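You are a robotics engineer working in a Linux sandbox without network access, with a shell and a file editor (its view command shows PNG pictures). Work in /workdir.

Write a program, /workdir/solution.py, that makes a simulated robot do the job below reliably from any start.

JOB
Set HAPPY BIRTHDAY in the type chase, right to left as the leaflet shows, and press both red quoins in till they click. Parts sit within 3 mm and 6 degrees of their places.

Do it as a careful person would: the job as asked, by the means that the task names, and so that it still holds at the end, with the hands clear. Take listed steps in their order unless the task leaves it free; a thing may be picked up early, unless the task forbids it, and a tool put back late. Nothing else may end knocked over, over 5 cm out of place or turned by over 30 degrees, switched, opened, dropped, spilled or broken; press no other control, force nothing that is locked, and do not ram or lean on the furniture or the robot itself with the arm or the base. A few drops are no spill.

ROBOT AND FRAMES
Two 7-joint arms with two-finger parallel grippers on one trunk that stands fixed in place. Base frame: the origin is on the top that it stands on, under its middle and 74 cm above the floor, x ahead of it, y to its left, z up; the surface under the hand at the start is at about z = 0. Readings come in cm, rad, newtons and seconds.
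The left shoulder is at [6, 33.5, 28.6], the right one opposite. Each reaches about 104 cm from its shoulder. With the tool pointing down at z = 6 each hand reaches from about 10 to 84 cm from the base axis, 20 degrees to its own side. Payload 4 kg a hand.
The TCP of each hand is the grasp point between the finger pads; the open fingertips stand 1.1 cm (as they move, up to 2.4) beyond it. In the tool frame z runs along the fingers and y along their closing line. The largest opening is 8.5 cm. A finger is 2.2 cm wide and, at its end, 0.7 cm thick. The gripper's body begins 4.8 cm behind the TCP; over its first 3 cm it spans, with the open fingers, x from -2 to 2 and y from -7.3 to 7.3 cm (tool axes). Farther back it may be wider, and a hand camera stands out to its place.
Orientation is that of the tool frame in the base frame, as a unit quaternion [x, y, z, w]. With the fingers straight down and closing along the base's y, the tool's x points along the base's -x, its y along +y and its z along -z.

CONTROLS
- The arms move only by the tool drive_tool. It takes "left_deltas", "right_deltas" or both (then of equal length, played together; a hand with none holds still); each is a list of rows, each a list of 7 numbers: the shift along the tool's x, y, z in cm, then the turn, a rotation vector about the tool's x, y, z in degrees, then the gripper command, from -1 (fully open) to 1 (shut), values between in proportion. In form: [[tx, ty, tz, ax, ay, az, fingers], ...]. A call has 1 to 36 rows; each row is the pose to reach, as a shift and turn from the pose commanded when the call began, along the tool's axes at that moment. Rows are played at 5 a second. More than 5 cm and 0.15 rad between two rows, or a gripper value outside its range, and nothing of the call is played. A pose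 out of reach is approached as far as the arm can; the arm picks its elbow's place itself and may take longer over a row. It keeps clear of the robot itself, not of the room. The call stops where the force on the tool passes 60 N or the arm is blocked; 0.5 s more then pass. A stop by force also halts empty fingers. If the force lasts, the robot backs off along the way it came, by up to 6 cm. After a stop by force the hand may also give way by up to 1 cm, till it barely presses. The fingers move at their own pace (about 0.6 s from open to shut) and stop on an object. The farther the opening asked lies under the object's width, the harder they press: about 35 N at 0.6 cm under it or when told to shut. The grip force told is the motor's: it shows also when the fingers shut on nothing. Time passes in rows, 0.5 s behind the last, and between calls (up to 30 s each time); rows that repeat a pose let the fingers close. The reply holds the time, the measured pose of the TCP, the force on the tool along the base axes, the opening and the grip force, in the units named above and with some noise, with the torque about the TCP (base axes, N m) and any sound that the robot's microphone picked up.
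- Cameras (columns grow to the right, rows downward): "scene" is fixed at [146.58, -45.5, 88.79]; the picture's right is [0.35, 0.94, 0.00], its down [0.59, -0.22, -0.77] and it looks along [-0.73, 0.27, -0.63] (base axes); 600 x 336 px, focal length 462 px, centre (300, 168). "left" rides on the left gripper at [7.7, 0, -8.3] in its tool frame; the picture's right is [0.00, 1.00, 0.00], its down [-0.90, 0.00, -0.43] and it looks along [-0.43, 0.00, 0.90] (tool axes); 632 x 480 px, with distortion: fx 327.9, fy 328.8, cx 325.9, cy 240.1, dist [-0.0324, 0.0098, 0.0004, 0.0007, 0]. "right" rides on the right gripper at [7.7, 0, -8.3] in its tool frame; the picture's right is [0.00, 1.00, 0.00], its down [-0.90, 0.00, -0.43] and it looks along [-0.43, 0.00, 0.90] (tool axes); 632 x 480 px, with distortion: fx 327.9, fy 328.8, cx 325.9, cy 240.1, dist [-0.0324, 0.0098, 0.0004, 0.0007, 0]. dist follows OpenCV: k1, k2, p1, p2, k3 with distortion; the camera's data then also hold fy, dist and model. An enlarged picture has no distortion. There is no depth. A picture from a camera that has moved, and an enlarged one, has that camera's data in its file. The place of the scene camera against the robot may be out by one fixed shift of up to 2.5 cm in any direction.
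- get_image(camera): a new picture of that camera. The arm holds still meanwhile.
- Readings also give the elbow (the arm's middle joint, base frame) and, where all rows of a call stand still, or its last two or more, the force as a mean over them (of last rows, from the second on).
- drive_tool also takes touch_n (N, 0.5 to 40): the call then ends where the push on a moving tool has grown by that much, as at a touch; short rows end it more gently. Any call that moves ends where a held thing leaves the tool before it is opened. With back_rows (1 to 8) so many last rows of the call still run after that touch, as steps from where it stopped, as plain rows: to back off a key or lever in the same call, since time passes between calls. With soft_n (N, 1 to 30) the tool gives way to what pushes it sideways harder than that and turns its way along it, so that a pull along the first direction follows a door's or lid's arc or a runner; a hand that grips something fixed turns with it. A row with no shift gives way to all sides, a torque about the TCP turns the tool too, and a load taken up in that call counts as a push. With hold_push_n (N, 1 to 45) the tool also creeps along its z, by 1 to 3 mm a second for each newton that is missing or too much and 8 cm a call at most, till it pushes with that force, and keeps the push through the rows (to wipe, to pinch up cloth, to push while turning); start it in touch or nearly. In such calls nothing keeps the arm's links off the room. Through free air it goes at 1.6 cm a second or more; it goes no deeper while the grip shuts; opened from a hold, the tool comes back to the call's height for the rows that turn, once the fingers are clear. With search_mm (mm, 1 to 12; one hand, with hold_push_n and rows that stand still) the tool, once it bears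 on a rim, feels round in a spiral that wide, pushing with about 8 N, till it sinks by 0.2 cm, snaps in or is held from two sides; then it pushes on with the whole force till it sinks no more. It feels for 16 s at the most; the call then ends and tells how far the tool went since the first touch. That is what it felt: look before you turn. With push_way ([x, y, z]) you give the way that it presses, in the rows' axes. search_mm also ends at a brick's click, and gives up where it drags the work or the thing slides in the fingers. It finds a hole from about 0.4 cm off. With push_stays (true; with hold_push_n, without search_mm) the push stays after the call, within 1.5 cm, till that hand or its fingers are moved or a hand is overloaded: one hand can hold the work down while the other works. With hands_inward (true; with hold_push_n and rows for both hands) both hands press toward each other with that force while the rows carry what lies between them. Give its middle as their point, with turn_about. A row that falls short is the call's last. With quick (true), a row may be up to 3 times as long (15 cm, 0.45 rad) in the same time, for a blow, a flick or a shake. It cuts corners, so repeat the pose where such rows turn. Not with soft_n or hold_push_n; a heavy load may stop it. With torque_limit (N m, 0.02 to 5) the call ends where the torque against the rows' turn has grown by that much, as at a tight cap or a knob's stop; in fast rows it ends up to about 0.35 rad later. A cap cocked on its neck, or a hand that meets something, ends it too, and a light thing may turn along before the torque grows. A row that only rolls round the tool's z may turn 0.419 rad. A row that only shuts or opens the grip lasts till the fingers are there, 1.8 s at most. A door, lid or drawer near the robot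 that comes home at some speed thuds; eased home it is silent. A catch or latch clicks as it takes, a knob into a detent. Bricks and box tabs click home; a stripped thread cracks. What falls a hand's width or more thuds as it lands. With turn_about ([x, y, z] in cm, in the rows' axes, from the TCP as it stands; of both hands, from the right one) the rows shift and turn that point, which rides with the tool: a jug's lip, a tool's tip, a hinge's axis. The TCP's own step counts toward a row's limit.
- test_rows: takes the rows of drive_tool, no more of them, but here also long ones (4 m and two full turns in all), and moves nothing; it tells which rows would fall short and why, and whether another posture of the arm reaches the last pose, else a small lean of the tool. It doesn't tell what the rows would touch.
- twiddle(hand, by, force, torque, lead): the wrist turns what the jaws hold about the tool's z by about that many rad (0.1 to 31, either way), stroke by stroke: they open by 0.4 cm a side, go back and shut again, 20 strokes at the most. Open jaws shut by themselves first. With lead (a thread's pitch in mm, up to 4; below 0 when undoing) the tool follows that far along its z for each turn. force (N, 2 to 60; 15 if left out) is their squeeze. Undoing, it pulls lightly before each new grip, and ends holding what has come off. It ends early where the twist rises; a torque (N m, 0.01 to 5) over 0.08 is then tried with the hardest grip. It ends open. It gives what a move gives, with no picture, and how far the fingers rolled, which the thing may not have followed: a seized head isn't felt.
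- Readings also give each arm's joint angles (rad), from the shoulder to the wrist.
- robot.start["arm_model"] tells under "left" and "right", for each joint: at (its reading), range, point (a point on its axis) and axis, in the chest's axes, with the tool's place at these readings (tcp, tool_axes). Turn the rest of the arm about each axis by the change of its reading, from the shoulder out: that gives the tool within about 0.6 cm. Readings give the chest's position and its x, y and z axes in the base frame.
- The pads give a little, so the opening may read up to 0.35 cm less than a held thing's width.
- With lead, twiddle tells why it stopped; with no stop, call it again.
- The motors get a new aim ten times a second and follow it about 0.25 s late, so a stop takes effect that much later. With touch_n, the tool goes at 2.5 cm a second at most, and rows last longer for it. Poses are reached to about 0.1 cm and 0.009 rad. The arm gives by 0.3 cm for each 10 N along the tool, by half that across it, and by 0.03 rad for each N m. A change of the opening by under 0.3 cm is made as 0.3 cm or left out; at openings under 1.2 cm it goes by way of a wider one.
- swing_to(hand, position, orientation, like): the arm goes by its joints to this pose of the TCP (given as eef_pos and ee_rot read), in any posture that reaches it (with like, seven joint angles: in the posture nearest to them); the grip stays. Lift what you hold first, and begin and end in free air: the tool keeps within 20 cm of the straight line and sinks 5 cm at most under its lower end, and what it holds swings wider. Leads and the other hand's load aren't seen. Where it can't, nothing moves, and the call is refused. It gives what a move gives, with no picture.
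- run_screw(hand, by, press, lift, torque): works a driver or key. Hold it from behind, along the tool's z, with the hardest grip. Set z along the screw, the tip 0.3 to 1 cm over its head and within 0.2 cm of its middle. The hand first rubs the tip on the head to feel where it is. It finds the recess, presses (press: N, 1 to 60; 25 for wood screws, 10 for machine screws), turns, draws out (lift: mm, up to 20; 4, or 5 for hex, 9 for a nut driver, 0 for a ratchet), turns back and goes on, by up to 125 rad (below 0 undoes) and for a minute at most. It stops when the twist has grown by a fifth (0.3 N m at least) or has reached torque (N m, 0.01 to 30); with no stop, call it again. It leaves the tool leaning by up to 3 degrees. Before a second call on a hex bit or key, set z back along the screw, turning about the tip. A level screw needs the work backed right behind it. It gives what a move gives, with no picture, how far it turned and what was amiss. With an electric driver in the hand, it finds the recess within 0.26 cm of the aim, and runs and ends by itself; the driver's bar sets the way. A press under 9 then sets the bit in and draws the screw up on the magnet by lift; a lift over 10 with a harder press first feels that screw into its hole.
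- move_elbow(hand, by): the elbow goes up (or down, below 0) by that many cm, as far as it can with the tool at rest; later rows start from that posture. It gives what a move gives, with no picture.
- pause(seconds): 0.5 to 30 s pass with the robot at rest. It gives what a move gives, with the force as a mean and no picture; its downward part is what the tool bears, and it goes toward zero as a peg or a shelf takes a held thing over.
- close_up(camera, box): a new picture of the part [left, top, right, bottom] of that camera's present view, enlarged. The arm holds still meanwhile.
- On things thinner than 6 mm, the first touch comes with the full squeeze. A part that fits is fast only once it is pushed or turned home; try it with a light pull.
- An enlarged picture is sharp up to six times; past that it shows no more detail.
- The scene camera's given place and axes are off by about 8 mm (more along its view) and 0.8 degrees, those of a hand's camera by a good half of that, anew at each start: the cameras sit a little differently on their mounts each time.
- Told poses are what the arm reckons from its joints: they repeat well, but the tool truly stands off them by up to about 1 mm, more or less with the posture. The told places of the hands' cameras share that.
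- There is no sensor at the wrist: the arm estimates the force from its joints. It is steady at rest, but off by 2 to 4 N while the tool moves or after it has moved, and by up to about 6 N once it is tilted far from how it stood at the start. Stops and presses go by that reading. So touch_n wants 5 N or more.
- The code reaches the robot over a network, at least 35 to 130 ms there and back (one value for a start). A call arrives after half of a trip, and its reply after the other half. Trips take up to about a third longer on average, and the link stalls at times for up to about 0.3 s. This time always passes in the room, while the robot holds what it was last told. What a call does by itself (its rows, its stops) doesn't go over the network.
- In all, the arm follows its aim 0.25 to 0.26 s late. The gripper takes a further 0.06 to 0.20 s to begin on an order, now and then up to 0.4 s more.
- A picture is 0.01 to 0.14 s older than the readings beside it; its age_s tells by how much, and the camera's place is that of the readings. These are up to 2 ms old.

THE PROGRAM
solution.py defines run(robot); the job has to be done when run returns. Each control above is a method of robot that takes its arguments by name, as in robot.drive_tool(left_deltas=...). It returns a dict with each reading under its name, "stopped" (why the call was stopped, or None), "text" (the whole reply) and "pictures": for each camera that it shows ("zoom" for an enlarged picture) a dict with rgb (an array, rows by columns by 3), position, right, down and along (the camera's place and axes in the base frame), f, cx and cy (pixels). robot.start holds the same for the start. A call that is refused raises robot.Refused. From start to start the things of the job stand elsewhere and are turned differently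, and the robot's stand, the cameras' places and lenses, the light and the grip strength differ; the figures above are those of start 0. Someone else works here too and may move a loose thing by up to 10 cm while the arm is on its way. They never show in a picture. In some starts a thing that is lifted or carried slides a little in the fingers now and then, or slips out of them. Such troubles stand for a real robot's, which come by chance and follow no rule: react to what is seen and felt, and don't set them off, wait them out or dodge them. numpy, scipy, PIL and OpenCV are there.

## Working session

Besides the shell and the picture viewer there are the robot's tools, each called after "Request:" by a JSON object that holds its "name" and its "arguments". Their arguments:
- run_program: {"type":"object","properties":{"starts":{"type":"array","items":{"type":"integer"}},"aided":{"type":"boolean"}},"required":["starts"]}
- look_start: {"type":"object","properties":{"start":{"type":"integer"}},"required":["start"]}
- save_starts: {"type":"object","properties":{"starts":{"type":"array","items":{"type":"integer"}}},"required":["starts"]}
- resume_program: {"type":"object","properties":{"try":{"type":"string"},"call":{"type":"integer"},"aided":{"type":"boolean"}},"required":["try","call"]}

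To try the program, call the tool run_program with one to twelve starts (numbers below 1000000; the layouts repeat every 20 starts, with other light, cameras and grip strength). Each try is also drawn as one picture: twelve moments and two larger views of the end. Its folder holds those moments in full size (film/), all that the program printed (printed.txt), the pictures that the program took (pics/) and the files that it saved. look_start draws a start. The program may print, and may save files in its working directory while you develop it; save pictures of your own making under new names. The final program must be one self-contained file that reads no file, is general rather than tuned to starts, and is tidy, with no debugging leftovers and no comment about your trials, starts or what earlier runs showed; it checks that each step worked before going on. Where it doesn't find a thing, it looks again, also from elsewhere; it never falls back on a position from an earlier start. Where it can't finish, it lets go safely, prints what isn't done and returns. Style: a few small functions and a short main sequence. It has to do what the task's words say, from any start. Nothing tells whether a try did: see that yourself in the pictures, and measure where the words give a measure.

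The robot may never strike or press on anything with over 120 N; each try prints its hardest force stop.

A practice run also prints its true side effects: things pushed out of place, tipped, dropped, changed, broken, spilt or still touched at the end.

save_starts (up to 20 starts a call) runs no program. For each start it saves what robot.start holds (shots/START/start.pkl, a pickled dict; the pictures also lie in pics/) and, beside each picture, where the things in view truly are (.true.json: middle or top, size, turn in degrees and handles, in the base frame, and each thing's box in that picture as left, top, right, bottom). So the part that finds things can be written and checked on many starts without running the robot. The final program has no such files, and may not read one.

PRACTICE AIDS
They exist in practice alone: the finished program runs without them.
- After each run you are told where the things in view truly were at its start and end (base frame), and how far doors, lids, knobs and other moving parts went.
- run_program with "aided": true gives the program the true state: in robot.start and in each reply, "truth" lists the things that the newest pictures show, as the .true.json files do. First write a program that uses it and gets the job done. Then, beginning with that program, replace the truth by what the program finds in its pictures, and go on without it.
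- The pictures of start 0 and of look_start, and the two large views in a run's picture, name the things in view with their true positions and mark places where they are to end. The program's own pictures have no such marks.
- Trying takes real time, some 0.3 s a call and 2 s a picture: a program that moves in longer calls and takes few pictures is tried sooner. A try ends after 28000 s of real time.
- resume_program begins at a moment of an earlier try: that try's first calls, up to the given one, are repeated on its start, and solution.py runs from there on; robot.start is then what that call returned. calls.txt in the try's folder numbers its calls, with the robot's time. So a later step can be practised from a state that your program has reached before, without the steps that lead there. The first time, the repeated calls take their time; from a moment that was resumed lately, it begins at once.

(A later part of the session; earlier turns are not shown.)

Request:
{"name": "run_program", "arguments": {"starts": [0,4,6,7,8,10,12,13,14,15,16,17], "aided": true}}

```text
start 0: the program ran to its end; ended at 806 s after 584 calls; force stops 0; side effects: none; picture: runs/019_start0/film.png
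truly, at the start (base frame, cm): wooden letter h block middle [53.6, -17.4, 1.2], turned 104.0 degrees; wooden letter a block middle [60.6, -16.0, 1.2], turned 124.0 degrees; wooden letter p block middle [64.0, 5.0, 1.2], turned 53.0 degrees; wooden letter p block middle [50.2, 5.9, 1.2], turned -25.0 degrees; wooden letter y block middle [77.7, 8.6, 1.2], turned 82.0 degrees; wooden letter b block middle [79.6, -13.1, 1.2], turned -168.0 degrees; wooden letter i block middle [35.6, -16.1, 1.2], turned 114.0 degrees; wooden letter r block middle [92.4, -6.4, 1.2], turned -128.0 degrees; wooden letter t block middle [41.2, -23.3, 1.2], turned -17.0 degrees; wooden letter h block middle [57.0, 10.3, 1.2], turned -163.0 degrees; wooden letter d block middle [17.3, -1.0, 1.2], turned -176.0 degrees; wooden letter a block middle [41.9, -3.1, 1.2], turned -6.0 degrees; wooden letter y block middle [29.2, 8.4, 1.2], turned 34.0 degrees; red quoin middle [71.9, 1.3, 1.0], turned -169.0 degrees; red quoin middle [77.8, -30.4, 1.0], turned -63.0 degrees; type leaflet middle [55.7, 25.5, 13.3], turned 4.0 degrees
truly, at the end (base frame, cm): wooden letter h block middle [59.7, -3.2, 2.0], turned 0.0 degrees; wooden letter a block middle [60.6, -16.0, 1.2], turned 124.0 degrees; wooden letter p block middle [55.9, -3.2, 2.0], turned 0.0 degrees; wooden letter p block middle [54.3, -3.2, 2.0], turned 0.0 degrees; wooden letter y block middle [77.7, 8.6, 1.2], turned 82.0 degrees; wooden letter b block middle [62.2, -8.8, 2.0], turned 0.0 degrees; wooden letter i block middle [60.8, -8.8, 2.0], turned 0.0 degrees; wooden letter r block middle [59.4, -8.8, 2.0], turned -1.0 degrees; wooden letter t block middle [57.6, -8.9, 2.4], turned 1.0 degrees; wooden letter h block middle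 [57.0, 10.3, 1.2], turned -163.0 degrees; wooden letter d block middle [17.3, -1.0, 1.2], turned -176.0 degrees; wooden letter a block middle [57.8, -3.2, 2.0], turned 0.0 degrees; wooden letter y block middle [52.5, -3.2, 2.0], turned 0.0 degrees; red quoin middle [56.3, -6.0, 2.8], turned -160.0 degrees; red quoin middle [50.4, -3.2, 1.8], turned 0.0 degrees; wooden letter e block middle [72.3, -11.9, 1.2], turned 2.0 degrees
[ 179  222.7   184] TROUBLE the part slipped out of the fingers [54.18 -5.12  9.07]
[ 181  224.2   185]   TRUTH [('p block', [55.9, -3.2, 2.0], 0.0, 0), ('p block', [54.3, -3.2, 2.0], 0.0, 0), ('a block', [57.8, -3.2, 2.0], 0.0, 0), ('y block', [52.4, -3.2, 2.0], 0.0, 0), ('red quoin
[ 346  431.6   383] TROUBLE the part slipped out of the fingers [57.08 -9.03  9.19]
[ 348  433.1   385]   TRUTH [('i block', [60.8, -8.8, 2.0], 0.0, 0), ('r block', [59.4, -8.8, 2.0], -1.0, 0), ('t block', [57.6, -8.9, 2.4], 1.0, 58), ('red quoin', [56.3, -6.0, 2.8], -160.0, 0)]
[ 386  493.4   438] TROUBLE no T was found [ 87.   -27.98  12.38]
[ 419  544.8   484] TROUBLE no T was found [ 87.07 -28.05  12.34]
[ 452  596.5   529] TROUBLE no T was found [ 87.04 -28.06  12.3 ]
[ 485  647.7   575] TROUBLE no T was found [ 87.09 -28.04  12.35]
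[ 518  701.8   621] TROUBLE no T was found [ 87.12 -27.89  12.32]
[ 551  754.4   666] TROUBLE no T was found [ 87.01 -28.04  12.35]
[ 584  806.1   710] TROUBLE no T was found [ 87.01 -28.03  12.36]
Not done: no T was found
[ 584  806.1   710] END [6, 3] 1

start 4: the program ran to its end; ended at 663 s after 435 calls; force stops 0; side effects: none; picture: runs/019_start4/film.png
truly, at the start (base frame, cm): wooden letter h block middle [43.9, -16.0, 1.2], turned 46.0 degrees; wooden letter a block middle [39.7, -28.2, 1.2], turned 144.0 degrees; wooden letter p block middle [18.7, -14.4, 1.2], turned -128.0 degrees; wooden letter p block middle [34.1, 28.5, 1.2], turned -134.0 degrees; wooden letter y block middle [17.5, -9.7, 1.2], turned -136.0 degrees; wooden letter b block middle [34.7, -29.3, 1.2], turned 78.0 degrees; wooden letter i block middle [16.1, 27.3, 1.2], turned 161.0 degrees; wooden letter r block middle [8.6, -11.5, 1.2], turned -4.0 degrees; wooden letter t block middle [34.7, 11.3, 1.2], turned -41.0 degrees; wooden letter h block middle [20.7, -36.7, 1.2], turned -129.0 degrees; wooden letter d block middle [16.1, 16.3, 1.2], turned 143.0 degrees; wooden letter a block middle [11.0, 5.3, 1.2], turned -7.0 degrees; wooden letter y block middle [22.6, 12.2, 1.2], turned 27.0 degrees; red quoin middle [14.0, -16.2, 1.0], turned -109.0 degrees; red quoin middle [14.3, -28.9, 1.0], turned -109.0 degrees; type leaflet middle [59.7, -4.0, 13.3], turned -91.0 degrees
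truly, at the end (base frame, cm): wooden letter h block middle [31.8, -14.7, 2.0], turned -90.0 degrees; wooden letter a block middle [26.2, -7.0, 2.0], turned -90.0 degrees; wooden letter p block middle [31.8, -10.9, 2.0], turned -90.0 degrees; wooden letter p block middle [31.8, -9.3, 2.0], turned -90.0 degrees; wooden letter y block middle [31.8, -7.4, 2.0], turned -90.0 degrees; wooden letter b block middle [26.2, -17.2, 2.0], turned -90.0 degrees; wooden letter i block middle [26.2, -15.8, 2.0], turned -90.0 degrees; wooden letter r block middle [26.2, -14.4, 2.0], turned -90.0 degrees; wooden letter t block middle [26.2, -12.7, 2.0], turned -90.0 degrees; wooden letter h block middle [26.2, -10.9, 2.0], turned -90.0 degrees; wooden letter d block middle [26.2, -9.0, 2.0], turned -90.0 degrees; wooden letter a block middle [31.8, -12.8, 2.0], turned -90.0 degrees; wooden letter y block middle [26.2, -5.0, 2.0], turned -90.0 degrees; red quoin middle [31.8, -5.4, 1.8], turned 90.0 degrees; red quoin middle [26.2, -2.9, 1.8], turned 90.0 degrees
[ 435  663.1   583] END [6, 9] 2

start 6: the program ran to its end; ended at 598 s after 440 calls; force stops 0; side effects: none; picture: runs/019_start6/film.png
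truly, at the start (base frame, cm): wooden letter h block middle [26.9, -7.1, 1.2], turned -177.0 degrees; wooden letter a block middle [80.1, -5.9, 1.2], turned -12.0 degrees; wooden letter p block middle [66.9, 2.1, 1.2], turned 85.0 degrees; wooden letter p block middle [38.9, -3.9, 1.2], turned -179.0 degrees; wooden letter y block middle [37.2, 4.0, 1.2], turned -166.0 degrees; wooden letter b block middle [55.7, -21.1, 1.2], turned 129.0 degrees; wooden letter i block middle [36.9, -19.3, 1.2], turned -26.0 degrees; wooden letter r block middle [68.8, -6.1, 1.2], turned -177.0 degrees; wooden letter t block middle [48.2, -18.5, 1.2], turned 85.0 degrees; wooden letter h block middle [86.6, 4.3, 1.2], turned 133.0 degrees; wooden letter d block middle [20.9, 8.1, 1.2], turned -168.0 degrees; wooden letter a block middle [56.6, 6.8, 1.2], turned -38.0 degrees; wooden letter y block middle [50.6, 1.6, 1.2], turned -79.0 degrees; red quoin middle [72.5, 0.3, 1.0], turned 67.0 degrees; red quoin middle [71.8, -27.8, 1.0], turned -104.0 degrees; type leaflet middle [61.3, 24.0, 13.3], turned -12.0 degrees
truly, at the end (base frame, cm): wooden letter h block middle [55.9, -8.8, 2.0], turned 0.0 degrees; wooden letter a block middle [52.1, -8.8, 2.0], turned 0.0 degrees; wooden letter p block middle [54.3, -3.2, 2.0], turned 0.0 degrees; wooden letter p block middle [55.9, -3.2, 2.0], turned 0.0 degrees; wooden letter y block middle [52.4, -3.2, 2.0], turned 0.0 degrees; wooden letter b block middle [62.2, -8.8, 2.0], turned 0.0 degrees; wooden letter i block middle [60.8, -8.8, 2.0], turned 0.0 degrees; wooden letter r block middle [59.4, -8.8, 2.0], turned 0.0 degrees; wooden letter t block middle [57.7, -8.8, 2.0], turned 0.0 degrees; wooden letter h block middle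 [59.7, -3.2, 2.0], turned 0.0 degrees; wooden letter d block middle [54.0, -8.8, 2.0], turned 0.0 degrees; wooden letter a block middle [57.8, -3.2, 2.0], turned 0.0 degrees; wooden letter y block middle [50.1, -8.8, 2.0], turned 0.0 degrees; red quoin middle [47.9, -8.8, 1.8], turned 180.0 degrees; red quoin middle [50.4, -3.2, 1.8], turned 0.0 degrees; type leaflet middle [61.3, 24.0, 13.3], turned -12.0 degrees
[  53   75.3    54] TROUBLE no way was found to take the H [85.96  3.66  7.69]
[ 440  597.7   551] END [6, 9] 2

start 7: the program ran to its end; ended at 391 s after 264 calls; force stops 0; side effects: none; picture: runs/019_start7/film.png
truly, at the start (base frame, cm): wooden letter h block middle [56.9, -26.5, 1.2], turned 96.0 degrees; wooden letter a block middle [66.2, 6.4, 1.2], turned 97.0 degrees; wooden letter p block middle [19.2, -4.5, 1.2], turned -176.0 degrees; wooden letter p block middle [59.4, 6.9, 1.2], turned 139.0 degrees; wooden letter y block middle [81.0, -6.6, 1.2], turned -28.0 degrees; wooden letter b block middle [66.7, 1.6, 1.2], turned -166.0 degrees; wooden letter i block middle [43.0, -7.1, 1.2], turned 157.0 degrees; wooden letter r block middle [77.4, 0.6, 1.2], turned -92.0 degrees; wooden letter t block middle [36.0, 2.9, 1.2], turned 83.0 degrees; wooden letter h block middle [86.6, -8.8, 1.2], turned -115.0 degrees; wooden letter d block middle [40.9, 0.6, 1.2], turned -31.0 degrees; wooden letter a block middle [52.8, 7.3, 1.2], turned -34.0 degrees; wooden letter y block middle [26.3, -7.0, 1.2], turned -161.0 degrees; red quoin middle [72.1, -4.7, 1.0], turned -26.0 degrees; red quoin middle [68.6, -27.6, 1.0], turned 130.0 degrees; type leaflet middle [58.7, 22.2, 13.3], turned -2.0 degrees
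truly, at the end (base frame, cm): wooden letter h block middle [59.7, -3.2, 2.0], turned 0.0 degrees; wooden letter a block middle [57.8, -3.2, 2.0], turned 0.0 degrees; wooden letter p block middle [54.3, -3.2, 2.0], turned 0.0 degrees; wooden letter p block middle [55.9, -3.2, 2.0], turned 0.0 degrees; wooden letter y block middle [81.0, -6.6, 1.2], turned -28.0 degrees; wooden letter b block middle [62.2, -8.8, 2.0], turned 0.0 degrees; wooden letter i block middle [43.0, -7.1, 1.2], turned 157.0 degrees; wooden letter r block middle [77.4, 0.6, 1.2], turned -92.0 degrees; wooden letter h block middle [86.6, -8.8, 1.2], turned -115.0 degrees; wooden letter d block middle [40.9, 0.6, 1.2], turned -31.0 degrees; wooden letter a block middle [52.8, 7.3, 1.2], turned -34.0 degrees; wooden letter y block middle [52.5, -3.2, 2.0], turned 0.0 degrees; red quoin middle [72.1, -4.7, 1.0], turned -26.0 degrees; red quoin middle [50.4, -3.2, 1.8], turned 0.0 degrees; wooden letter e block middle [72.3, -11.9, 1.2], turned 2.0 degrees; type leaflet middle [58.7, 22.2, 13.3], turned -2.0 degrees
[  98  149.3   111] TROUBLE the P wasn't gripped squarely [59.65  6.63  3.57]
[ 103  152.2   114] TROUBLE no way was found to take the P [59.66  6.62  8.32]
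[ 257  366.2   317] TROUBLE no way was found to take the I [61.9  -8.9   9.35]
[ 258  369.9   322] TROUBLE no way was found to take the I [61.89 -8.87  9.29]
[ 259  373.4   327] TROUBLE no way was found to take the I [61.89 -8.88  9.29]
[ 260  376.9   332] TROUBLE no way was found to take the I [61.89 -8.87  9.29]
[ 261  380.5   336] TROUBLE no way was found to take the I [61.89 -8.87  9.29]
[ 262  384.0   341] TROUBLE no way was found to take the I [61.89 -8.88  9.29]
[ 263  387.7   346] TROUBLE no way was found to take the I [61.89 -8.88  9.29]
[ 264  391.3   351] TROUBLE no way was found to take the I [61.89 -8.88  9.29]
Not done: no way was found to take the I
[ 264  391.3   351] END [6, 1] 1

start 8: the program ran to its end; ended at 699 s after 493 calls; force stops 0; side effects: none; picture: runs/019_start8/film.png
truly, at the start (base frame, cm): wooden letter h block middle [30.8, -1.9, 1.2], turned 137.0 degrees; wooden letter a block middle [73.4, 0.4, 1.2], turned -116.0 degrees; wooden letter p block middle [35.3, -11.6, 1.2], turned -86.0 degrees; wooden letter p block middle [45.1, 7.2, 1.2], turned 65.0 degrees; wooden letter y block middle [69.4, 6.3, 1.2], turned 179.0 degrees; wooden letter b block middle [78.2, -13.4, 1.2], turned 58.0 degrees; wooden letter i block middle [47.0, -19.7, 1.2], turned -23.0 degrees; wooden letter r block middle [90.4, -5.0, 1.2], turned 173.0 degrees; wooden letter t block middle [29.1, 2.7, 1.2], turned 70.0 degrees; wooden letter h block middle [59.6, 4.6, 1.2], turned 92.0 degrees; wooden letter d block middle [55.2, 8.4, 1.2], turned 96.0 degrees; wooden letter a block middle [20.3, 1.3, 1.2], turned -74.0 degrees; wooden letter y block middle [31.8, 16.8, 1.2], turned -105.0 degrees; red quoin middle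 [55.5, -15.7, 1.0], turned 89.0 degrees; red quoin middle [77.9, -5.8, 1.0], turned -80.0 degrees; type leaflet middle [58.7, 23.0, 13.3], turned -3.0 degrees
truly, at the end (base frame, cm): wooden letter h block middle [59.7, -3.2, 2.0], turned 0.0 degrees; wooden letter a block middle [52.1, -8.8, 2.0], turned 0.0 degrees; wooden letter p block middle [55.9, -3.2, 2.0], turned 0.0 degrees; wooden letter p block middle [54.3, -3.2, 2.0], turned 0.0 degrees; wooden letter y block middle [52.5, -3.2, 2.0], turned 0.0 degrees; wooden letter b block middle [62.2, -8.8, 2.0], turned 0.0 degrees; wooden letter i block middle [60.8, -8.8, 2.0], turned 0.0 degrees; wooden letter r block middle [59.4, -8.8, 2.0], turned 0.0 degrees; wooden letter t block middle [57.7, -8.8, 2.0], turned 0.0 degrees; wooden letter h block middle [55.9, -8.8, 2.0], turned 0.0 degrees; wooden letter d block middle [54.0, -8.8, 2.0], turned 0.0 degrees; wooden letter a block middle [57.8, -3.2, 2.0], turned 0.0 degrees; wooden letter y block middle [50.0, -8.8, 2.0], turned 0.0 degrees; red quoin middle [50.4, -3.2, 1.8], turned 0.0 degrees; red quoin middle [47.9, -8.8, 1.8], turned 180.0 degrees; type leaflet middle [58.7, 23.0, 13.3], turned -3.0 degrees
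[  44   64.1    47] TROUBLE no way was found to take the H [59.71  4.18  8.31]
[ 317  452.7   394] TROUBLE the part slipped out of the fingers [64.5   3.27  8.42]
[ 319  454.2   396]   TRUTH [('h block', [64.2, 3.7, 1.2], 83.0, 0)]
[ 493  698.6   642] END [6, 9] 2

start 10: the program ran to its end; ended at 458 s after 383 calls; force stops 0; side effects: typei is still touched; picture: runs/019_start10/film.png
truly, at the start (base frame, cm): wooden letter h block middle [29.9, 9.4, 1.2], turned -54.0 degrees; wooden letter a block middle [78.4, -28.2, 1.2], turned 96.0 degrees; wooden letter p block middle [62.9, 3.6, 1.2], turned 49.0 degrees; wooden letter p block middle [22.2, -14.3, 1.2], turned 88.0 degrees; wooden letter y block middle [85.0, -5.9, 1.2], turned 72.0 degrees; wooden letter b block middle [67.5, -11.2, 1.2], turned 112.0 degrees; wooden letter i block middle [41.6, -22.7, 1.2], turned 64.0 degrees; wooden letter r block middle [70.3, -0.8, 1.2], turned -12.0 degrees; wooden letter t block middle [54.0, -21.9, 1.2], turned -137.0 degrees; wooden letter h block middle [56.9, 6.9, 1.2], turned 160.0 degrees; wooden letter d block middle [37.9, 4.0, 1.2], turned -110.0 degrees; wooden letter a block middle [32.5, -3.8, 1.2], turned 29.0 degrees; wooden letter y block middle [21.8, 2.0, 1.2], turned 13.0 degrees; red quoin middle [69.5, 5.6, 1.0], turned 60.0 degrees; red quoin middle [78.3, -7.1, 1.0], turned 130.0 degrees; type leaflet middle [62.7, 21.2, 13.3], turned -3.0 degrees
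truly, at the end (base frame, cm): wooden letter h block middle [59.7, -3.2, 2.0], turned 0.0 degrees; wooden letter a block middle [78.4, -28.2, 1.2], turned 96.0 degrees; wooden letter p block middle [54.3, -3.2, 2.0], turned 0.0 degrees; wooden letter p block middle [55.9, -3.2, 2.0], turned 0.0 degrees; wooden letter y block middle [85.0, -5.9, 1.2], turned 72.0 degrees; wooden letter b block middle [62.2, -8.8, 2.0], turned 0.0 degrees; wooden letter i block middle [60.9, -8.6, 6.7], turned 180.0 degrees; wooden letter r block middle [70.3, -0.8, 1.2], turned -12.0 degrees; wooden letter t block middle [54.0, -21.9, 1.2], turned -137.0 degrees; wooden letter h block middle [56.9, 6.9, 1.2], turned 160.0 degrees; wooden letter d block middle [37.9, 4.0, 1.2], turned -110.0 degrees; wooden letter a block middle [57.8, -3.2, 2.0], turned 0.0 degrees; wooden letter y block middle [52.5, -3.2, 2.0], turned 0.0 degrees; red quoin middle [50.4, -3.2, 1.8], turned -179.0 degrees; red quoin middle [78.3, -7.1, 1.0], turned 130.0 degrees; wooden letter e block middle [72.3, -11.9, 1.2], turned 2.0 degrees
[ 255  335.1   274] TROUBLE the chase isn't where it was [60.08 -8.69  9.08]
[ 273  351.3   290] TROUBLE the chase isn't where it was [60.06 -8.72  9.09]
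[ 291  368.7   309] TROUBLE the chase isn't where it was [60.1  -8.68  9.08]
[ 311  388.3   328] TROUBLE the chase isn't where it was [60.11 -8.64  9.17]
[ 329  406.9   347] TROUBLE the chase isn't where it was [60.16 -8.65  9.18]
[ 347  424.0   364] TROUBLE the chase isn't where it was [60.1  -8.65  9.14]
[ 365  441.2   381] TROUBLE the chase isn't where it was [60.07 -8.64  9.16]
[ 383  458.1   398] TROUBLE the chase isn't where it was [60.1  -8.72  9.11]
Not done: the chase isn't where it was
[ 383  458.1   398] END [6, 1] 1

start 12: the program ran to its end; ended at 613 s after 450 calls; force stops 0; side effects: none; picture: runs/019_start12/film.png
truly, at the start (base frame, cm): wooden letter h block middle [54.7, 4.3, 1.2], turned 23.0 degrees; wooden letter a block middle [47.0, 1.7, 1.2], turned -6.0 degrees; wooden letter p block middle [22.6, -4.6, 1.2], turned 14.0 degrees; wooden letter p block middle [24.2, 6.5, 1.2], turned 3.0 degrees; wooden letter y block middle [77.6, 4.0, 1.2], turned -121.0 degrees; wooden letter b block middle [62.7, -30.2, 1.2], turned 67.0 degrees; wooden letter i block middle [39.3, -3.3, 1.2], turned -7.0 degrees; wooden letter r block middle [87.0, 11.2, 1.2], turned -139.0 degrees; wooden letter t block middle [33.9, -20.4, 1.2], turned -35.0 degrees; wooden letter h block middle [41.8, -12.3, 1.2], turned -147.0 degrees; wooden letter d block middle [44.7, -25.6, 1.2], turned 21.0 degrees; wooden letter a block middle [35.5, -10.0, 1.2], turned 58.0 degrees; wooden letter y block middle [30.7, -5.8, 1.2], turned 124.0 degrees; red quoin middle [59.2, -14.9, 1.0], turned 40.0 degrees; red quoin middle [83.8, -13.2, 1.0], turned 123.0 degrees; type leaflet middle [58.9, 21.9, 13.3], turned -3.0 degrees
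truly, at the end (base frame, cm): wooden letter h block middle [55.9, -8.8, 2.0], turned 0.0 degrees; wooden letter a block middle [52.1, -8.8, 2.0], turned 0.0 degrees; wooden letter p block middle [55.9, -3.2, 2.0], turned 0.0 degrees; wooden letter p block middle [54.3, -3.2, 2.0], turned 0.0 degrees; wooden letter y block middle [50.1, -8.8, 2.0], turned 0.0 degrees; wooden letter b block middle [62.2, -8.8, 2.0], turned 0.0 degrees; wooden letter i block middle [60.9, -8.8, 2.0], turned 0.0 degrees; wooden letter r block middle [59.5, -8.8, 2.0], turned 0.0 degrees; wooden letter t block middle [57.7, -8.8, 2.0], turned 0.0 degrees; wooden letter h block middle [59.7, -3.2, 2.0], turned 0.0 degrees; wooden letter d block middle [54.1, -8.8, 2.0], turned 0.0 degrees; wooden letter a block middle [57.8, -3.2, 2.0], turned 0.0 degrees; wooden letter y block middle [52.4, -3.2, 2.0], turned 0.0 degrees; red quoin middle [50.4, -3.2, 1.8], turned -180.0 degrees; red quoin middle [47.9, -8.8, 1.8], turned 0.0 degrees; type leaflet middle [58.9, 21.9, 13.3], turned -3.0 degrees
[ 450  612.8   569] END [6, 9] 2

start 13: the program ran to its end; ended at 716 s after 505 calls; force stops 0; side effects: none; picture: runs/019_start13/film.png
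truly, at the start (base frame, cm): wooden letter h block middle [33.1, 24.2, 1.2], turned 83.0 degrees; wooden letter a block middle [28.4, -22.5, 1.2], turned -18.0 degrees; wooden letter p block middle [8.9, 14.9, 1.2], turned -78.0 degrees; wooden letter p block middle [12.9, -4.7, 1.2], turned -34.0 degrees; wooden letter y block middle [44.2, -4.8, 1.2], turned 95.0 degrees; wooden letter b block middle [30.4, -36.0, 1.2], turned 174.0 degrees; wooden letter i block middle [39.2, 17.5, 1.2], turned 137.0 degrees; wooden letter r block middle [39.9, -25.0, 1.2], turned -11.0 degrees; wooden letter t block middle [27.2, 34.0, 1.2], turned 30.0 degrees; wooden letter h block middle [29.3, 9.9, 1.2], turned 100.0 degrees; wooden letter d block middle [18.2, -17.2, 1.2], turned -41.0 degrees; wooden letter a block middle [10.7, 2.7, 1.2], turned -168.0 degrees; wooden letter y block middle [36.7, 7.2, 1.2], turned -53.0 degrees; red quoin middle [40.3, -19.1, 1.0], turned -169.0 degrees; red quoin middle [18.8, -23.6, 1.0], turned -80.0 degrees; type leaflet middle [60.6, -1.5, 13.3], turned -98.0 degrees
truly, at the end (base frame, cm): wooden letter h block middle [26.2, -5.9, 2.0], turned -90.0 degrees; wooden letter a block middle [26.2, -2.1, 2.0], turned -90.0 degrees; wooden letter p block middle [31.8, -4.3, 2.0], turned -90.0 degrees; wooden letter p block middle [31.8, -5.9, 2.0], turned -90.0 degrees; wooden letter y block middle [26.2, -0.1, 2.0], turned -90.0 degrees; wooden letter b block middle [26.2, -12.2, 2.0], turned -90.0 degrees; wooden letter i block middle [26.2, -10.9, 2.0], turned -90.0 degrees; wooden letter r block middle [26.2, -9.5, 2.0], turned -90.0 degrees; wooden letter t block middle [26.2, -7.7, 2.0], turned -90.0 degrees; wooden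 letter h block middle [31.8, -9.7, 2.0], turned -90.0 degrees; wooden letter d block middle [26.2, -4.1, 2.0], turned -90.0 degrees; wooden letter a block middle [31.8, -7.8, 2.0], turned -90.0 degrees; wooden letter y block middle [31.8, -2.5, 2.0], turned -90.0 degrees; red quoin middle [31.8, -0.4, 1.8], turned 90.0 degrees; red quoin middle [26.2, 2.1, 1.8], turned 90.0 degrees
[ 322  430.0   369] TROUBLE the part slipped out of the fingers [ 36.84 -19.81   8.5 ]
[ 324  431.6   371]   TRUTH [('r block', [38.4, -20.2, 1.2], -23.0, 0)]
[ 505  716.1   657] END [6, 9] 2

start 14: the program ran to its end; ended at 681 s after 478 calls; force stops 0; side effects: none; picture: runs/019_start14/film.png
truly, at the start (base frame, cm): wooden letter h block middle [42.3, 3.2, 1.2], turned 56.0 degrees; wooden letter a block middle [71.8, -19.2, 1.2], turned 34.0 degrees; wooden letter p block middle [66.1, 7.1, 1.2], turned -109.0 degrees; wooden letter p block middle [54.4, 7.5, 1.2], turned -119.0 degrees; wooden letter y block middle [38.0, -14.4, 1.2], turned 139.0 degrees; wooden letter b block middle [78.1, -11.9, 1.2], turned 129.0 degrees; wooden letter r block middle [86.2, -8.1, 1.2], turned -37.0 degrees; wooden letter t block middle [50.4, -24.5, 1.2], turned 133.0 degrees; wooden letter h block middle [62.4, -17.3, 1.2], turned 7.0 degrees; wooden letter d block middle [69.8, -0.2, 1.2], turned -10.0 degrees; wooden letter a block middle [37.5, -3.7, 1.2], turned 38.0 degrees; wooden letter y block middle [30.9, 5.0, 1.2], turned 125.0 degrees; red quoin middle [60.6, 6.6, 1.0], turned -53.0 degrees; red quoin middle [61.6, -22.1, 1.0], turned -77.0 degrees; type leaflet middle [60.4, 22.3, 13.3], turned 0.0 degrees; wooden letter e block middle [72.3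, -11.9, 1.2], turned 2.0 degrees
truly, at the end (base frame, cm): wooden letter h block middle [59.7, -3.2, 2.0], turned 0.0 degrees; wooden letter a block middle [71.8, -19.2, 1.2], turned 34.0 degrees; wooden letter p block middle [54.3, -3.2, 2.0], turned 0.0 degrees; wooden letter p block middle [55.9, -3.2, 2.0], turned 0.0 degrees; wooden letter y block middle [38.0, -14.4, 1.2], turned 139.0 degrees; wooden letter b block middle [62.2, -8.8, 2.0], turned 0.0 degrees; wooden letter i block middle [60.8, -8.8, 2.0], turned 0.0 degrees; wooden letter r block middle [59.4, -8.8, 2.0], turned 0.0 degrees; wooden letter t block middle [56.3, -13.5, 1.2], turned -72.0 degrees; wooden letter h block middle [62.4, -17.3, 1.2], turned 7.0 degrees; wooden letter d block middle [69.8, -0.2, 1.2], turned -10.0 degrees; wooden letter a block middle [57.8, -3.2, 2.0], turned 0.0 degrees; wooden letter y block middle [52.4, -3.2, 2.0], turned 0.0 degrees; red quoin middle [50.4, -3.2, 1.8], turned 0.0 degrees; red quoin middle [61.6, -22.1, 1.0], turned -77.0 degrees; wooden letter e block middle [72.3, -11.9, 1.2], turned 2.0 degrees
[  38   62.0    41] TROUBLE no way was found to take the H [41.97  2.96  8.34]
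[ 320  437.3   391] TROUBLE the part slipped out of the fingers [ 54.6  -17.54   8.66]
[ 322  438.8   392]   TRUTH [('t block', [56.3, -13.5, 1.2], -72.0, 180)]
[ 331  447.6   402] TROUBLE no way was found to take the T [ 56.34 -14.04   8.38]
[ 340  455.1   410] TROUBLE no way was found to take the T [ 56.4  -14.1    8.36]
[ 349  462.7   418] TROUBLE no way was found to take the T [ 56.41 -14.07   8.38]
[ 382  519.5   468] TROUBLE no T was found [ 87.12 -27.93  12.4 ]
[ 414  574.6   516] TROUBLE no T was found [ 87.09 -27.91  12.36]
[ 446  628.1   562] TROUBLE no T was found [ 87.05 -27.86  12.28]
[ 478  681.3   608] TROUBLE no T was found [ 87.05 -28.01  12.33]
Not done: no T was found
[ 478  681.3   608] END [6, 3] 1

start 15: the program ran to its end; ended at 536 s after 408 calls; force stops 0; side effects: none; picture: runs/019_start15/film.png
truly, at the start (base frame, cm): wooden letter h block middle [46.8, -23.1, 1.2], turned -98.0 degrees; wooden letter a block middle [85.6, -12.3, 1.2], turned 158.0 degrees; wooden letter p block middle [34.2, -0.3, 1.2], turned 39.0 degrees; wooden letter p block middle [50.2, 7.0, 1.2], turned -142.0 degrees; wooden letter y block middle [75.5, 14.1, 1.2], turned 50.0 degrees; wooden letter b block middle [49.5, -13.8, 1.2], turned -37.0 degrees; wooden letter i block middle [54.6, -19.9, 1.2], turned 174.0 degrees; wooden letter r block middle [67.9, 7.3, 1.2], turned 66.0 degrees; wooden letter t block middle [31.5, -18.9, 1.2], turned -148.0 degrees; wooden letter h block middle [73.8, -4.1, 1.2], turned 73.0 degrees; wooden letter d block middle [55.6, 3.3, 1.2], turned 38.0 degrees; wooden letter a block middle [21.6, 12.8, 1.2], turned -9.0 degrees; wooden letter y block middle [27.3, -0.8, 1.2], turned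 178.0 degrees; red quoin middle [73.1, 1.2, 1.0], turned -26.0 degrees; red quoin middle [81.9, -19.8, 1.0], turned -31.0 degrees; type leaflet middle [51.3, 23.3, 13.3], turned 0.0 degrees
truly, at the end (base frame, cm): wooden letter h block middle [59.7, -3.2, 2.0], turned 0.0 degrees; wooden letter a block middle [52.0, -8.8, 2.0], turned 0.0 degrees; wooden letter p block middle [55.9, -3.2, 2.0], turned 0.0 degrees; wooden letter p block middle [54.3, -3.2, 2.0], turned 0.0 degrees; wooden letter y block middle [75.5, 14.1, 1.2], turned 50.0 degrees; wooden letter b block middle [62.2, -8.8, 2.0], turned 0.0 degrees; wooden letter i block middle [60.8, -8.8, 2.0], turned 180.0 degrees; wooden letter r block middle [59.4, -8.8, 2.0], turned 0.0 degrees; wooden letter t block middle [57.7, -8.8, 2.0], turned 0.0 degrees; wooden letter h block middle [55.9, -8.8, 2.0], turned 0.0 degrees; wooden letter d block middle [54.0, -8.8, 2.0], turned 0.0 degrees; wooden letter a block middle [57.8, -3.2, 2.0], turned 0.0 degrees; wooden letter y block middle [52.5, -3.2, 2.0], turned 0.0 degrees; red quoin middle [50.4, -3.2, 1.8], turned 0.0 degrees; red quoin middle [81.9, -19.8, 1.0], turned -31.0 degrees; wooden letter e block middle [72.3, -11.9, 1.2], turned 2.0 degrees
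[ 401  522.4   478] TROUBLE no way was found to take the Y [52.06 -8.74  9.29]
[ 402  524.4   480] TROUBLE no way was found to take the Y [52.02 -8.71  9.32]
[ 403  526.3   482] TROUBLE no way was found to take the Y [52.02 -8.71  9.32]
[ 404  528.1   484] TROUBLE no way was found to take the Y [52.02 -8.71  9.32]
[ 405  530.0   486] TROUBLE no way was found to take the Y [52.02 -8.71  9.32]
[ 406  531.8   488] TROUBLE no way was found to take the Y [52.02 -8.71  9.32]
[ 407  533.7   490] TROUBLE no way was found to take the Y [52.02 -8.71  9.33]
[ 408  535.5   493] TROUBLE no way was found to take the Y [52.02 -8.71  9.32]
Not done: no way was found to take the Y
[ 408  535.5   493] END [6, 7] 1

start 16: the program ran to its end; ended at 816 s after 536 calls; force stops 0; side effects: none; picture: runs/019_start16/film.png
truly, at the start (base frame, cm): wooden letter h block middle [39.5, -11.7, 1.2], turned 173.0 degrees; wooden letter a block middle [28.5, -21.2, 1.2], turned 36.0 degrees; wooden letter p block middle [12.0, 24.6, 1.2], turned 119.0 degrees; wooden letter p block middle [17.5, -7.7, 1.2], turned -42.0 degrees; wooden letter y block middle [49.3, -23.5, 1.2], turned -175.0 degrees; wooden letter i block middle [28.3, 31.5, 1.2], turned 117.0 degrees; wooden letter r block middle [27.5, -31.7, 1.2], turned -56.0 degrees; wooden letter t block middle [29.6, 25.1, 1.2], turned -168.0 degrees; wooden letter h block middle [14.6, -31.2, 1.2], turned -57.0 degrees; wooden letter d block middle [19.2, 13.2, 1.2], turned -16.0 degrees; wooden letter a block middle [20.6, 20.1, 1.2], turned -116.0 degrees; wooden letter y block middle [32.5, 13.8, 1.2], turned 142.0 degrees; red quoin middle [27.7, -13.3, 1.0], turned 61.0 degrees; red quoin middle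 [9.5, -22.1, 1.0], turned 57.0 degrees; type leaflet middle [57.4, 4.1, 13.3], turned -83.0 degrees; wooden letter e block middle [23.1, -17.3, 1.2], turned -88.0 degrees
truly, at the end (base frame, cm): wooden letter h block middle [31.8, -4.7, 2.0], turned 90.0 degrees; wooden letter a block middle [26.2, 2.9, 2.0], turned -90.0 degrees; wooden letter p block middle [31.8, 0.7, 2.0], turned -90.0 degrees; wooden letter p block middle [31.8, -0.9, 2.0], turned -90.0 degrees; wooden letter y block middle [26.2, 4.9, 2.0], turned -90.0 degrees; wooden letter b block middle [26.2, -7.2, 2.0], turned -90.0 degrees; wooden letter i block middle [26.2, -5.9, 2.0], turned -90.0 degrees; wooden letter r block middle [26.2, -4.5, 2.0], turned -90.0 degrees; wooden letter t block middle [26.2, -2.7, 2.0], turned -90.0 degrees; wooden letter h block middle [26.2, -0.9, 2.0], turned -90.0 degrees; wooden letter d block middle [26.2, 0.9, 2.0], turned -90.0 degrees; wooden letter a block middle [31.8, -2.8, 2.0], turned -90.0 degrees; wooden letter y block middle [31.8, 2.6, 2.0], turned -90.0 degrees; red quoin middle [31.8, 4.6, 1.8], turned -90.0 degrees; red quoin middle [26.2, 7.1, 1.8], turned -90.0 degrees
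[ 536  816.2   733] END [6, 9] 2

start 17: the program ran to its end; ended at 660 s after 467 calls; force stops 0; side effects: none; picture: runs/019_start17/film.png
truly, at the start (base frame, cm): wooden letter h block middle [47.9, -15.8, 1.2], turned 103.0 degrees; wooden letter a block middle [52.2, 3.5, 1.2], turned -44.0 degrees; wooden letter p block middle [40.9, -3.8, 1.2], turned 101.0 degrees; wooden letter p block middle [57.3, 9.0, 1.2], turned 39.0 degrees; wooden letter y block middle [76.6, -7.3, 1.2], turned 6.0 degrees; wooden letter b block middle [62.5, 5.9, 1.2], turned 103.0 degrees; wooden letter i block middle [48.9, 7.8, 1.2], turned -62.0 degrees; wooden letter r block middle [86.9, -11.2, 1.2], turned 47.0 degrees; wooden letter t block middle [43.6, 2.5, 1.2], turned -35.0 degrees; wooden letter h block middle [72.5, 6.9, 1.2], turned -54.0 degrees; wooden letter d block middle [34.6, -11.7, 1.2], turned 169.0 degrees; wooden letter a block middle [31.4, -22.6, 1.2], turned -119.0 degrees; wooden letter y block middle [22.4, -15.8, 1.2], turned 168.0 degrees; red quoin middle [77.2, -15.4, 1.0], turned 151.0 degrees; red quoin middle [74.9, -22.3, 1.0], turned -4.0 degrees; type leaflet middle [48.5, 23.3, 13.3], turned 4.0 degrees
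truly, at the end (base frame, cm): wooden letter h block middle [59.7, -3.2, 2.0], turned 0.0 degrees; wooden letter a block middle [57.8, -3.2, 2.0], turned 0.0 degrees; wooden letter p block middle [55.9, -3.2, 2.0], turned 0.0 degrees; wooden letter p block middle [54.3, -3.2, 2.0], turned 0.0 degrees; wooden letter y block middle [50.0, -8.8, 2.0], turned 0.0 degrees; wooden letter b block middle [62.2, -8.8, 2.0], turned 0.0 degrees; wooden letter i block middle [60.8, -8.8, 2.0], turned 180.0 degrees; wooden letter r block middle [59.4, -8.8, 2.0], turned 0.0 degrees; wooden letter t block middle [57.7, -8.8, 2.0], turned 0.0 degrees; wooden letter h block middle [55.9, -8.8, 2.0], turned 0.0 degrees; wooden letter d block middle [54.0, -8.8, 2.0], turned 0.0 degrees; wooden letter a block middle [52.1, -8.8, 2.0], turned 0.0 degrees; wooden letter y block middle [52.5, -3.2, 2.0], turned 0.0 degrees; red quoin middle [47.9, -8.8, 1.8], turned -180.0 degrees; red quoin middle [50.4, -3.2, 1.8], turned -180.0 degrees; type leaflet middle [48.5, 23.3, 13.3], turned 4.0 degrees
[ 467  660.1   607] END [6, 9] 2
```

```bash
cd /workdir
for s in 0 8 13 14; do echo == $s; dev/lg 019_start$s all | grep -B9 -A3 "TROUBLE the part slipped"; done
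```

```text
== 0
[ 172  214.6   178] < read_block quoin[ 68.03 -17.97  11.06]b0.0m0.00 
[ 173  214.6   178] < approach (G(right tw180 ln0 sh0.25 pl1.1 direct) quoin[ 68.03 -17.97  11.06]b0.0m0.00) 
[ 174  215.8   178]     drive r [ 67.75 -18.05   8.35] at [-0.02  0.04 -0.05] F [ 0.6  1.  -1.6] gap 3.48  
[ 175  216.8   179]     drive r [ 67.79 -18.02   5.55] at [0.02 0.02 0.04] F [-0.2 -1.  -2.2] gap 3.48  
[ 176  218.5   180]     drive r [ 67.79 -18.02   3.55] at [-0.04  0.01 -0.05] F [ 0.9 -0.1 -1.9] gap 3.48  t7
[ 177  219.5   180]     drive r [ 67.79 -18.02   3.55] at [-0.05 -0.    0.05] F [ 1.1  0.1 -2.3] gap 2.4  
[ 178  220.6   181]     drive r [ 67.79 -18.02   8.35] at [ 0.   -0.    0.01] F [ 0.8 -1.1 -2.9] gap 2.4  
[ 178  220.6   181] > set_part  0 [50.52 -3.16  0.  ]
[ 179  222.7   184]   TEXT swing_to ['stopped (right hand): the held thing left the tool; the commanded pose is now the measured one']
[ 179  222.7   184] TROUBLE the part slipped out of the fingers [54.18 -5.12  9.07]
[ 181  224.2   185]   TRUTH [('p block', [55.9, -3.2, 2.0], 0.0, 0), ('p block', [54.3, -3.2, 2.0], 0.0, 0), ('a block', [57.8, -3.2, 2.0], 0.0, 0), ('y block', [52.4, -3.2, 2.0], 0.0, 0), ('red quoin', [56.2, -6.4, 2.8]
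[ 181  224.2   185]     swing r [54.18 -5.12  9.07] err [0. 0. 0.] q [ 0.52  0.79 -0.01  1.4   0.01  0.95 -0.48] gap 0.0 F [-0.8  0.3 -0.2]
[ 181  224.2   185] > back_off  [50.52 -3.16  0.  ]
--
[ 339  422.7   375] < read_block T[ 41.34 -23.22 -16.34]b0.0m0.03 
[ 340  422.7   376] < approach (G(right tw0 ln0 sh-0.41 pl1.1 direct) T[ 41.34 -23.22 -16.34]b0.0m0.03) 
[ 341  424.0   376]     drive r [ 40.92 -23.15   8.35] at [-0.    0.    0.01] F [-0.8 -0.7 -3.9] gap 3.48  
[ 342  425.0   377]     drive r [ 40.95 -23.11   5.55] at [-0.05  0.01 -0.04] F [-0.5 -0.9 -3.8] gap 3.48  
[ 343  426.7   378]     drive r [ 40.95 -23.11   3.55] at [ 0.    0.01 -0.05] F [-0.1 -1.1 -1.9] gap 3.48  t7
[ 344  427.7   379]     drive r [ 40.95 -23.11   3.55] at [-0.01 -0.   -0.06] F [-0.1 -1.1 -1.7] gap 2.4  
[ 345  428.8   380]     drive r [ 40.95 -23.11   8.35] at [0.   0.04 0.06] F [ 1.1  0.3 -4.2] gap 2.4  
[ 345  428.8   380] > set_part  1 [57.76 -8.78 -0.  ]
[ 346  431.6   383]   TEXT swing_to ['stopped (right hand): the held thing left the tool; the commanded pose is now the measured one']
[ 346  431.6   383] TROUBLE the part slipped out of the fingers [57.08 -9.03  9.19]
[ 348  433.1   385]   TRUTH [('i block', [60.8, -8.8, 2.0], 0.0, 0), ('r block', [59.4, -8.8, 2.0], -1.0, 0), ('t block', [57.6, -8.9, 2.4], 1.0, 58), ('red quoin', [56.3, -6.0, 2.8], -160.0, 0)]
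[ 348  433.1   385]     swing r [57.08 -9.03  9.19] err [0. 0. 0.] q [ 0.4   0.81 -0.06  1.35  0.05  0.98  2.66] gap 0.0 F [ 0.5  0.1 -2.5]
[ 348  433.1   385] > back_off  [57.76 -8.78 -0.  ]
== 8
[ 310  444.5   387] < read_block H[65.4   5.31 93.58]b0.0m0.04 
[ 311  444.5   387] < approach (G(left tw0 ln0 sh-0.33 pl1.1 direct) H[65.4   5.31 93.58]b0.0m0.04) 
[ 312  446.0   388]     drive l [65.45  4.99  8.35] at [-0.05  0.    0.03] F [ 0.5 -0.4  1.2] gap 3.48  
[ 313  447.0   389]     drive l [65.42  4.98  5.55] at [ 0.02  0.06 -0.02] F [ 2.5 -0.1  1.7] gap 3.48  
[ 314  448.8   390]     drive l [65.42  4.98  3.55] at [-0.03 -0.05 -0.05] F [1.4 0.3 2.8] gap 3.48  t7
[ 315  449.8   391]     drive l [65.42  4.98  3.55] at [ 0.05 -0.    0.04] F [ 0.7 -0.3  3.6] gap 2.39  
[ 316  450.9   392]     drive l [65.42  4.98  8.35] at [-0.03  0.02  0.03] F [1.2 0.3 0.1] gap 2.39  
[ 316  450.9   392] > set_part  1 [55.83 -8.78  6.28]
[ 317  452.7   394]   TEXT swing_to ['stopped (left hand): the held thing left the tool; the commanded pose is now the measured one']
[ 317  452.7   394] TROUBLE the part slipped out of the fingers [64.5   3.27  8.42]
[ 319  454.2   396]   TRUTH [('h block', [64.2, 3.7, 1.2], 83.0, 0)]
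[ 319  454.2   396]     swing l [64.5   3.27  8.42] err [0. 0. 0.] q [ 0.46  1.03 -0.01  0.89 -0.    1.22  1.22] gap 0.0 F [1.3 1.6 1.1]
[ 319  454.2   396] > back_off  [55.83 -8.78  6.28]
== 13
[ 315  420.9   362] < read_block R[ 39.82 -24.95 -11.18]b0.0m0.04 
[ 316  420.9   362] < approach (G(right tw180 ln0 sh0.36 pl1.1 direct) R[ 39.82 -24.95 -11.18]b0.0m0.04) 
[ 317  422.3   362]     drive r [ 39.43 -24.88   8.35] at [ 0.05  0.02 -0.01] F [-0.1 -0.3 -0.4] gap 3.48  
[ 318  423.2   363]     drive r [ 39.46 -24.88   5.55] at [ 0.03 -0.   -0.03] F [-1.  -0.3  0.7] gap 3.48  
[ 319  425.0   364]     drive r [ 39.46 -24.88   3.55] at [-0.03 -0.   -0.04] F [ 0.7 -0.8 -1.1] gap 3.48  t7
[ 320  426.0   365]     drive r [ 39.46 -24.88   3.55] at [-0.02 -0.02 -0.05] F [ 0.3 -0.5 -0.5] gap 2.4  
[ 321  427.1   366]     drive r [ 39.46 -24.88   8.35] at [-0.04  0.01  0.04] F [-0.6  0.2 -1. ] gap 2.4  
[ 321  427.1   366] > set_part  1 [26.21 -9.4   4.71]
[ 322  430.0   369]   TEXT swing_to ['stopped (right hand): the held thing left the tool; the commanded pose is now the measured one']
[ 322  430.0   369] TROUBLE the part slipped out of the fingers [ 36.84 -19.81   8.5 ]
[ 324  431.6   371]   TRUTH [('r block', [38.4, -20.2, 1.2], -23.0, 0)]
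[ 324  431.6   371]     swing r [ 36.84 -19.81   8.5 ] err [0. 0. 0.] q [ 0.4   0.44  0.    2.18  0.    0.52 -0.97] gap 0.0 F [-0.4 -0.2 -0.6]
[ 324  431.6   371] > back_off  [26.21 -9.4   4.71]
== 14
[ 313  426.4   381] < read_block T[ 50.27 -24.43 133.54]b0.0m0.03 
[ 314  426.4   381] < approach (G(right tw180 ln0 sh0.41 pl1.1 direct) T[ 50.27 -24.43 133.54]b0.0m0.03) 
[ 315  427.8   382]     drive r [ 50.72 -24.62   8.35] at [-0.01 -0.01 -0.07] F [0.5 0.8 0.3] gap 3.49  
[ 316  428.8   383]     drive r [ 50.55 -24.72   5.55] at [-0.02 -0.01 -0.02] F [ 0.8  0.3 -0.1] gap 3.49  
[ 317  430.5   384]     drive r [ 50.55 -24.72   3.55] at [-0.03  0.01  0.02] F [0.9 0.3 0. ] gap 3.49  t7
[ 318  431.5   385]     drive r [ 50.55 -24.72   3.55] at [-0.03 -0.02  0.03] F [0.9 0.5 0.4] gap 2.39  
[ 319  432.7   386]     drive r [ 50.55 -24.72   8.35] at [-0.03  0.    0.05] F [ 0.  0. -2.] gap 2.39  
[ 319  432.7   386] > set_part  1 [57.62 -8.67  0.  ]
[ 320  437.3   391]   TEXT swing_to ['stopped (right hand): the held thing left the tool; the commanded pose is now the measured one']
[ 320  437.3   391] TROUBLE the part slipped out of the fingers [ 54.6  -17.54   8.66]
[ 322  438.8   392]   TRUTH [('t block', [56.3, -13.5, 1.2], -72.0, 180)]
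[ 322  438.8   392]     swing r [ 54.6  -17.54   8.66] err [0. 0. 0.] q [ 0.3   0.71 -0.01  1.58  0.    0.85  0.92] gap 0.0 F [-0.3 -0.3  0. ]
[ 322  438.8   392] > back_off  [57.62 -8.67  0.  ]
```

```bash
cd /workdir && grep -h "HELD" runs/019*/log.txt runs/018*/log.txt | sed 's/.*HELD//' | awk '{print}' | python3 -c "
import sys,re,numpy as np
R=[]
for l in sys.stdin:
    m=re.match(r'\s*(\w+) off \[(.*)\] yaw (\S+) tilt (\S+)',l)
    if m: 
        o=[float(x) for x in m[2].split()]; y=(float(m[3])+45)%90-45; R.append(o+[y,float(m[4])])
        if max(map(abs,o))>.22 or abs(y)>1.5 or float(m[4])>1: print(l.strip())
R=np.array(R);print(len(R),R.mean(0),R.std(0))
"; grep -h TEXT runs/019*/log.txt | cut -c22-150 | sed 's/[0-9.]\+/N/g' | sort | uniq -c | sort -rn | head -20
```

```text
R off [ 0.09 -0.05 -0.26] yaw 0.0 tilt 0
quoin off [ 0.12  0.   -0.25] yaw 0.0 tilt 1
P off [-0.18 -0.07 -0.32] yaw 0.0 tilt 1
P off [ 0.    0.07 -0.26] yaw 0.0 tilt 0
D off [0.23 0.04 0.06] yaw 0.0 tilt 0
Y off [0.28 0.06 0.05] yaw 0.0 tilt 0
258 [-0.0027907   0.00151163  0.00104651 -0.00387597  0.04651163] [0.09472503 0.04492502 0.0612979  0.13915754 0.21059035]
     19  TEXT drive_tool ['heard: snap']
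      4  TEXT swing_to ['stopped (right hand): the held thing left the tool; the commanded pose is now the measured one']
      1  TEXT swing_to ['stopped (left hand): the held thing left the tool; the commanded pose is now the measured one']
```

```bash
cd /workdir && ls dev runs/019_start7/*.pkl runs/019_start15/*.pkl runs/019_start6/*.pkl runs/019_start8/*.pkl runs/019_start14/*.pkl; dev/lg 019_start7 all | grep -B22 -A8 "TROUBLE the P wasn"; dev/lg 019_start7 all | grep "read_block I"
```

```text
runs/019_start14/state320.pkl
runs/019_start14/state331.pkl
runs/019_start14/state340.pkl
runs/019_start14/state349.pkl
runs/019_start14/state38.pkl
runs/019_start14/state382.pkl
runs/019_start14/state414.pkl
runs/019_start14/state446.pkl
runs/019_start14/state478.pkl
runs/019_start15/state401.pkl
runs/019_start15/state402.pkl
runs/019_start15/state403.pkl
runs/019_start15/state404.pkl
runs/019_start15/state405.pkl
runs/019_start15/state406.pkl
runs/019_start15/state407.pkl
runs/019_start15/state408.pkl
runs/019_start6/state53.pkl
runs/019_start7/state103.pkl
runs/019_start7/state257.pkl
runs/019_start7/state258.pkl
runs/019_start7/state259.pkl
runs/019_start7/state260.pkl
runs/019_start7/state261.pkl
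runs/019_start7/state262.pkl
runs/019_start7/state263.pkl
runs/019_start7/state264.pkl
runs/019_start7/state98.pkl
runs/019_start8/state317.pkl
runs/019_start8/state44.pkl

dev:
ba.py
base.py
blocks0.pkl
cal0.pkl
chase0.pkl
col.py
e1.py
e2.py
e3.py
e4.py
e5.py
e6.py
e7.py
e8.py
glyph.py
ik.py
lf.py
lg
lib.py
m.py
mont.py
sol.py
t_find.py
t_q.py
t_read.py
tab.py
x1.py
z.py
[  81  124.9    91]     drive l [56.79 -3.1   6.05] at [-0.02 -0.01  0.02] F [-0.3  0.9  1.5] gap 2.4  
[  82  125.6    92]     drive l [56.8  -3.1   5.85] at [-0.   -0.01 -0.03] F [-0.4  2.2  0.7] gap 2.4  
[  83  128.3    95]     drive l [56.8  -3.1   3.85] at [ 0.04 -0.04  0.49] F [0.6 1.  2.1] gap 2.4 TOUCH t7
[  83  128.3    95] < lower_into_slot 2.06 asked 2.06 sideways -0.02
[  84  129.1    95]     drive l [56.84 -3.14  4.49] at [-0.03 -0.01  0.01] F [0.3 1.2 0.4] gap 2.4  
[  85  132.0    98]     drive l [58.79 -3.14  4.49] at [-1.14 -0.01 -0.02] F [-1.8  1.8  0.8] gap 2.4 TOUCH t6
[  86  133.2    99]     drive l [57.65 -3.14  4.49] at [ 0.   -0.01 -0.02] F [-1.1  1.6  0.9] gap 3.4  
[  87  134.3   100]     drive l [57.65 -3.14  9.29] at [ 0.03 -0.01 -0.01] F [-0.3  1.1  0.5] gap 3.4  
[  88  134.3   101]   verify A[57.75 -3.1  -0.07]b0.8m0.05 [ 0.03  0.   -0.  ]
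[  88  134.3   101] < set_part None ends [1.77 8.08]
[  88  134.3   101] > bring  0
[  88  134.3   101] > approach  P [55.91 -3.1   0.  ]
[  89  141.7   104]     swing l [59.81  6.45  8.35] err [-0.   -0.01 -0.01] q [ 0.46  0.89 -0.    1.2   0.    1.05  0.25] gap 3.4 F [ 0.  -0.1  1.1]
[  90  142.8   105]     drive l [59.81  6.45  8.35] at [-0.   -0.01 -0.01] F [ 0.  -0.1  1.2] gap 4.6  
[  90  142.8   105] < hover_over (G(left tw0 ln0 sh-0.43 pl1.1 direct) P[ 59.49   6.73 139.66]b0.0m0.04) 
[  92  142.8   107] < read_block P[ 59.36   6.94 139.56]b0.0m0.04 
[  93  142.8   107] < approach (G(left tw0 ln0 sh-0.43 pl1.1 direct) P[ 59.36   6.94 139.56]b0.0m0.04) 
[  94  144.4   108]     drive l [59.81  6.45  8.35] at [-0.   -0.01 -0.01] F [ 0.  -0.1  1.2] gap 3.48  
[  95  145.4   109]     drive l [59.68  6.66  5.55] at [-0.02 -0.02  0.  ] F [-1.4  0.8  1. ] gap 3.48  
[  96  146.9   109]     drive l [59.68  6.66  3.55] at [-0.04 -0.02  0.03] F [1.2 1.2 0.8] gap 3.48  t7
[  97  148.1   110]     drive l [59.68  6.66  3.55] at [-0.03 -0.02  0.02] F [1.2 1.2 0.8] gap 0.0  
[  98  149.3   111]     drive l [59.68  6.66  3.55] at [-0.03 -0.03  0.02] F [1.1 1.2 0.8] gap 3.48  
[  98  149.3   111] TROUBLE the P wasn't gripped squarely [59.65  6.63  3.57]
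[  98  149.3   111] > back_off  [55.91 -3.1   0.  ]
[  99  150.4   112]     drive l [59.68  6.66  9.2 ] at [-0.03 -0.03  0.03] F [ 0.3  0.7 -1.3] gap 3.48  
[  99  150.4   112] > approach  P [55.91 -3.1   0.  ]
[ 100  151.3   112]     swing l [59.68  6.66  8.35] err [-0.02 -0.04 -0.02] q [ 0.45  0.89 -0.01  1.21  0.01  1.04  0.24] gap 3.48 F [-1.6  1.8  1.6]
[ 101  152.2   113]     drive l [59.68  6.66  8.35] at [-0.02 -0.04 -0.03] F [-1.6  1.8  1.6] gap 4.6  
[ 101  152.2   113] < hover_over (G(left tw0 ln0 sh-0.43 pl1.1 direct) P[ 59.36   6.94 139.56]b0.0m0.04) 
[ 103  152.2   114] < read_block I[  53.28    8.   -120.01]b0.0m0.24 
[ 103  152.2   114] TROUBLE no way was found to take the P [59.66  6.62  8.32]
[  31   56.4    36] < read_block I[ 43.09  -7.26 157.81]b0.0m0.05 
[ 103  152.2   114] < read_block I[  53.28    8.   -120.01]b0.0m0.24 
```

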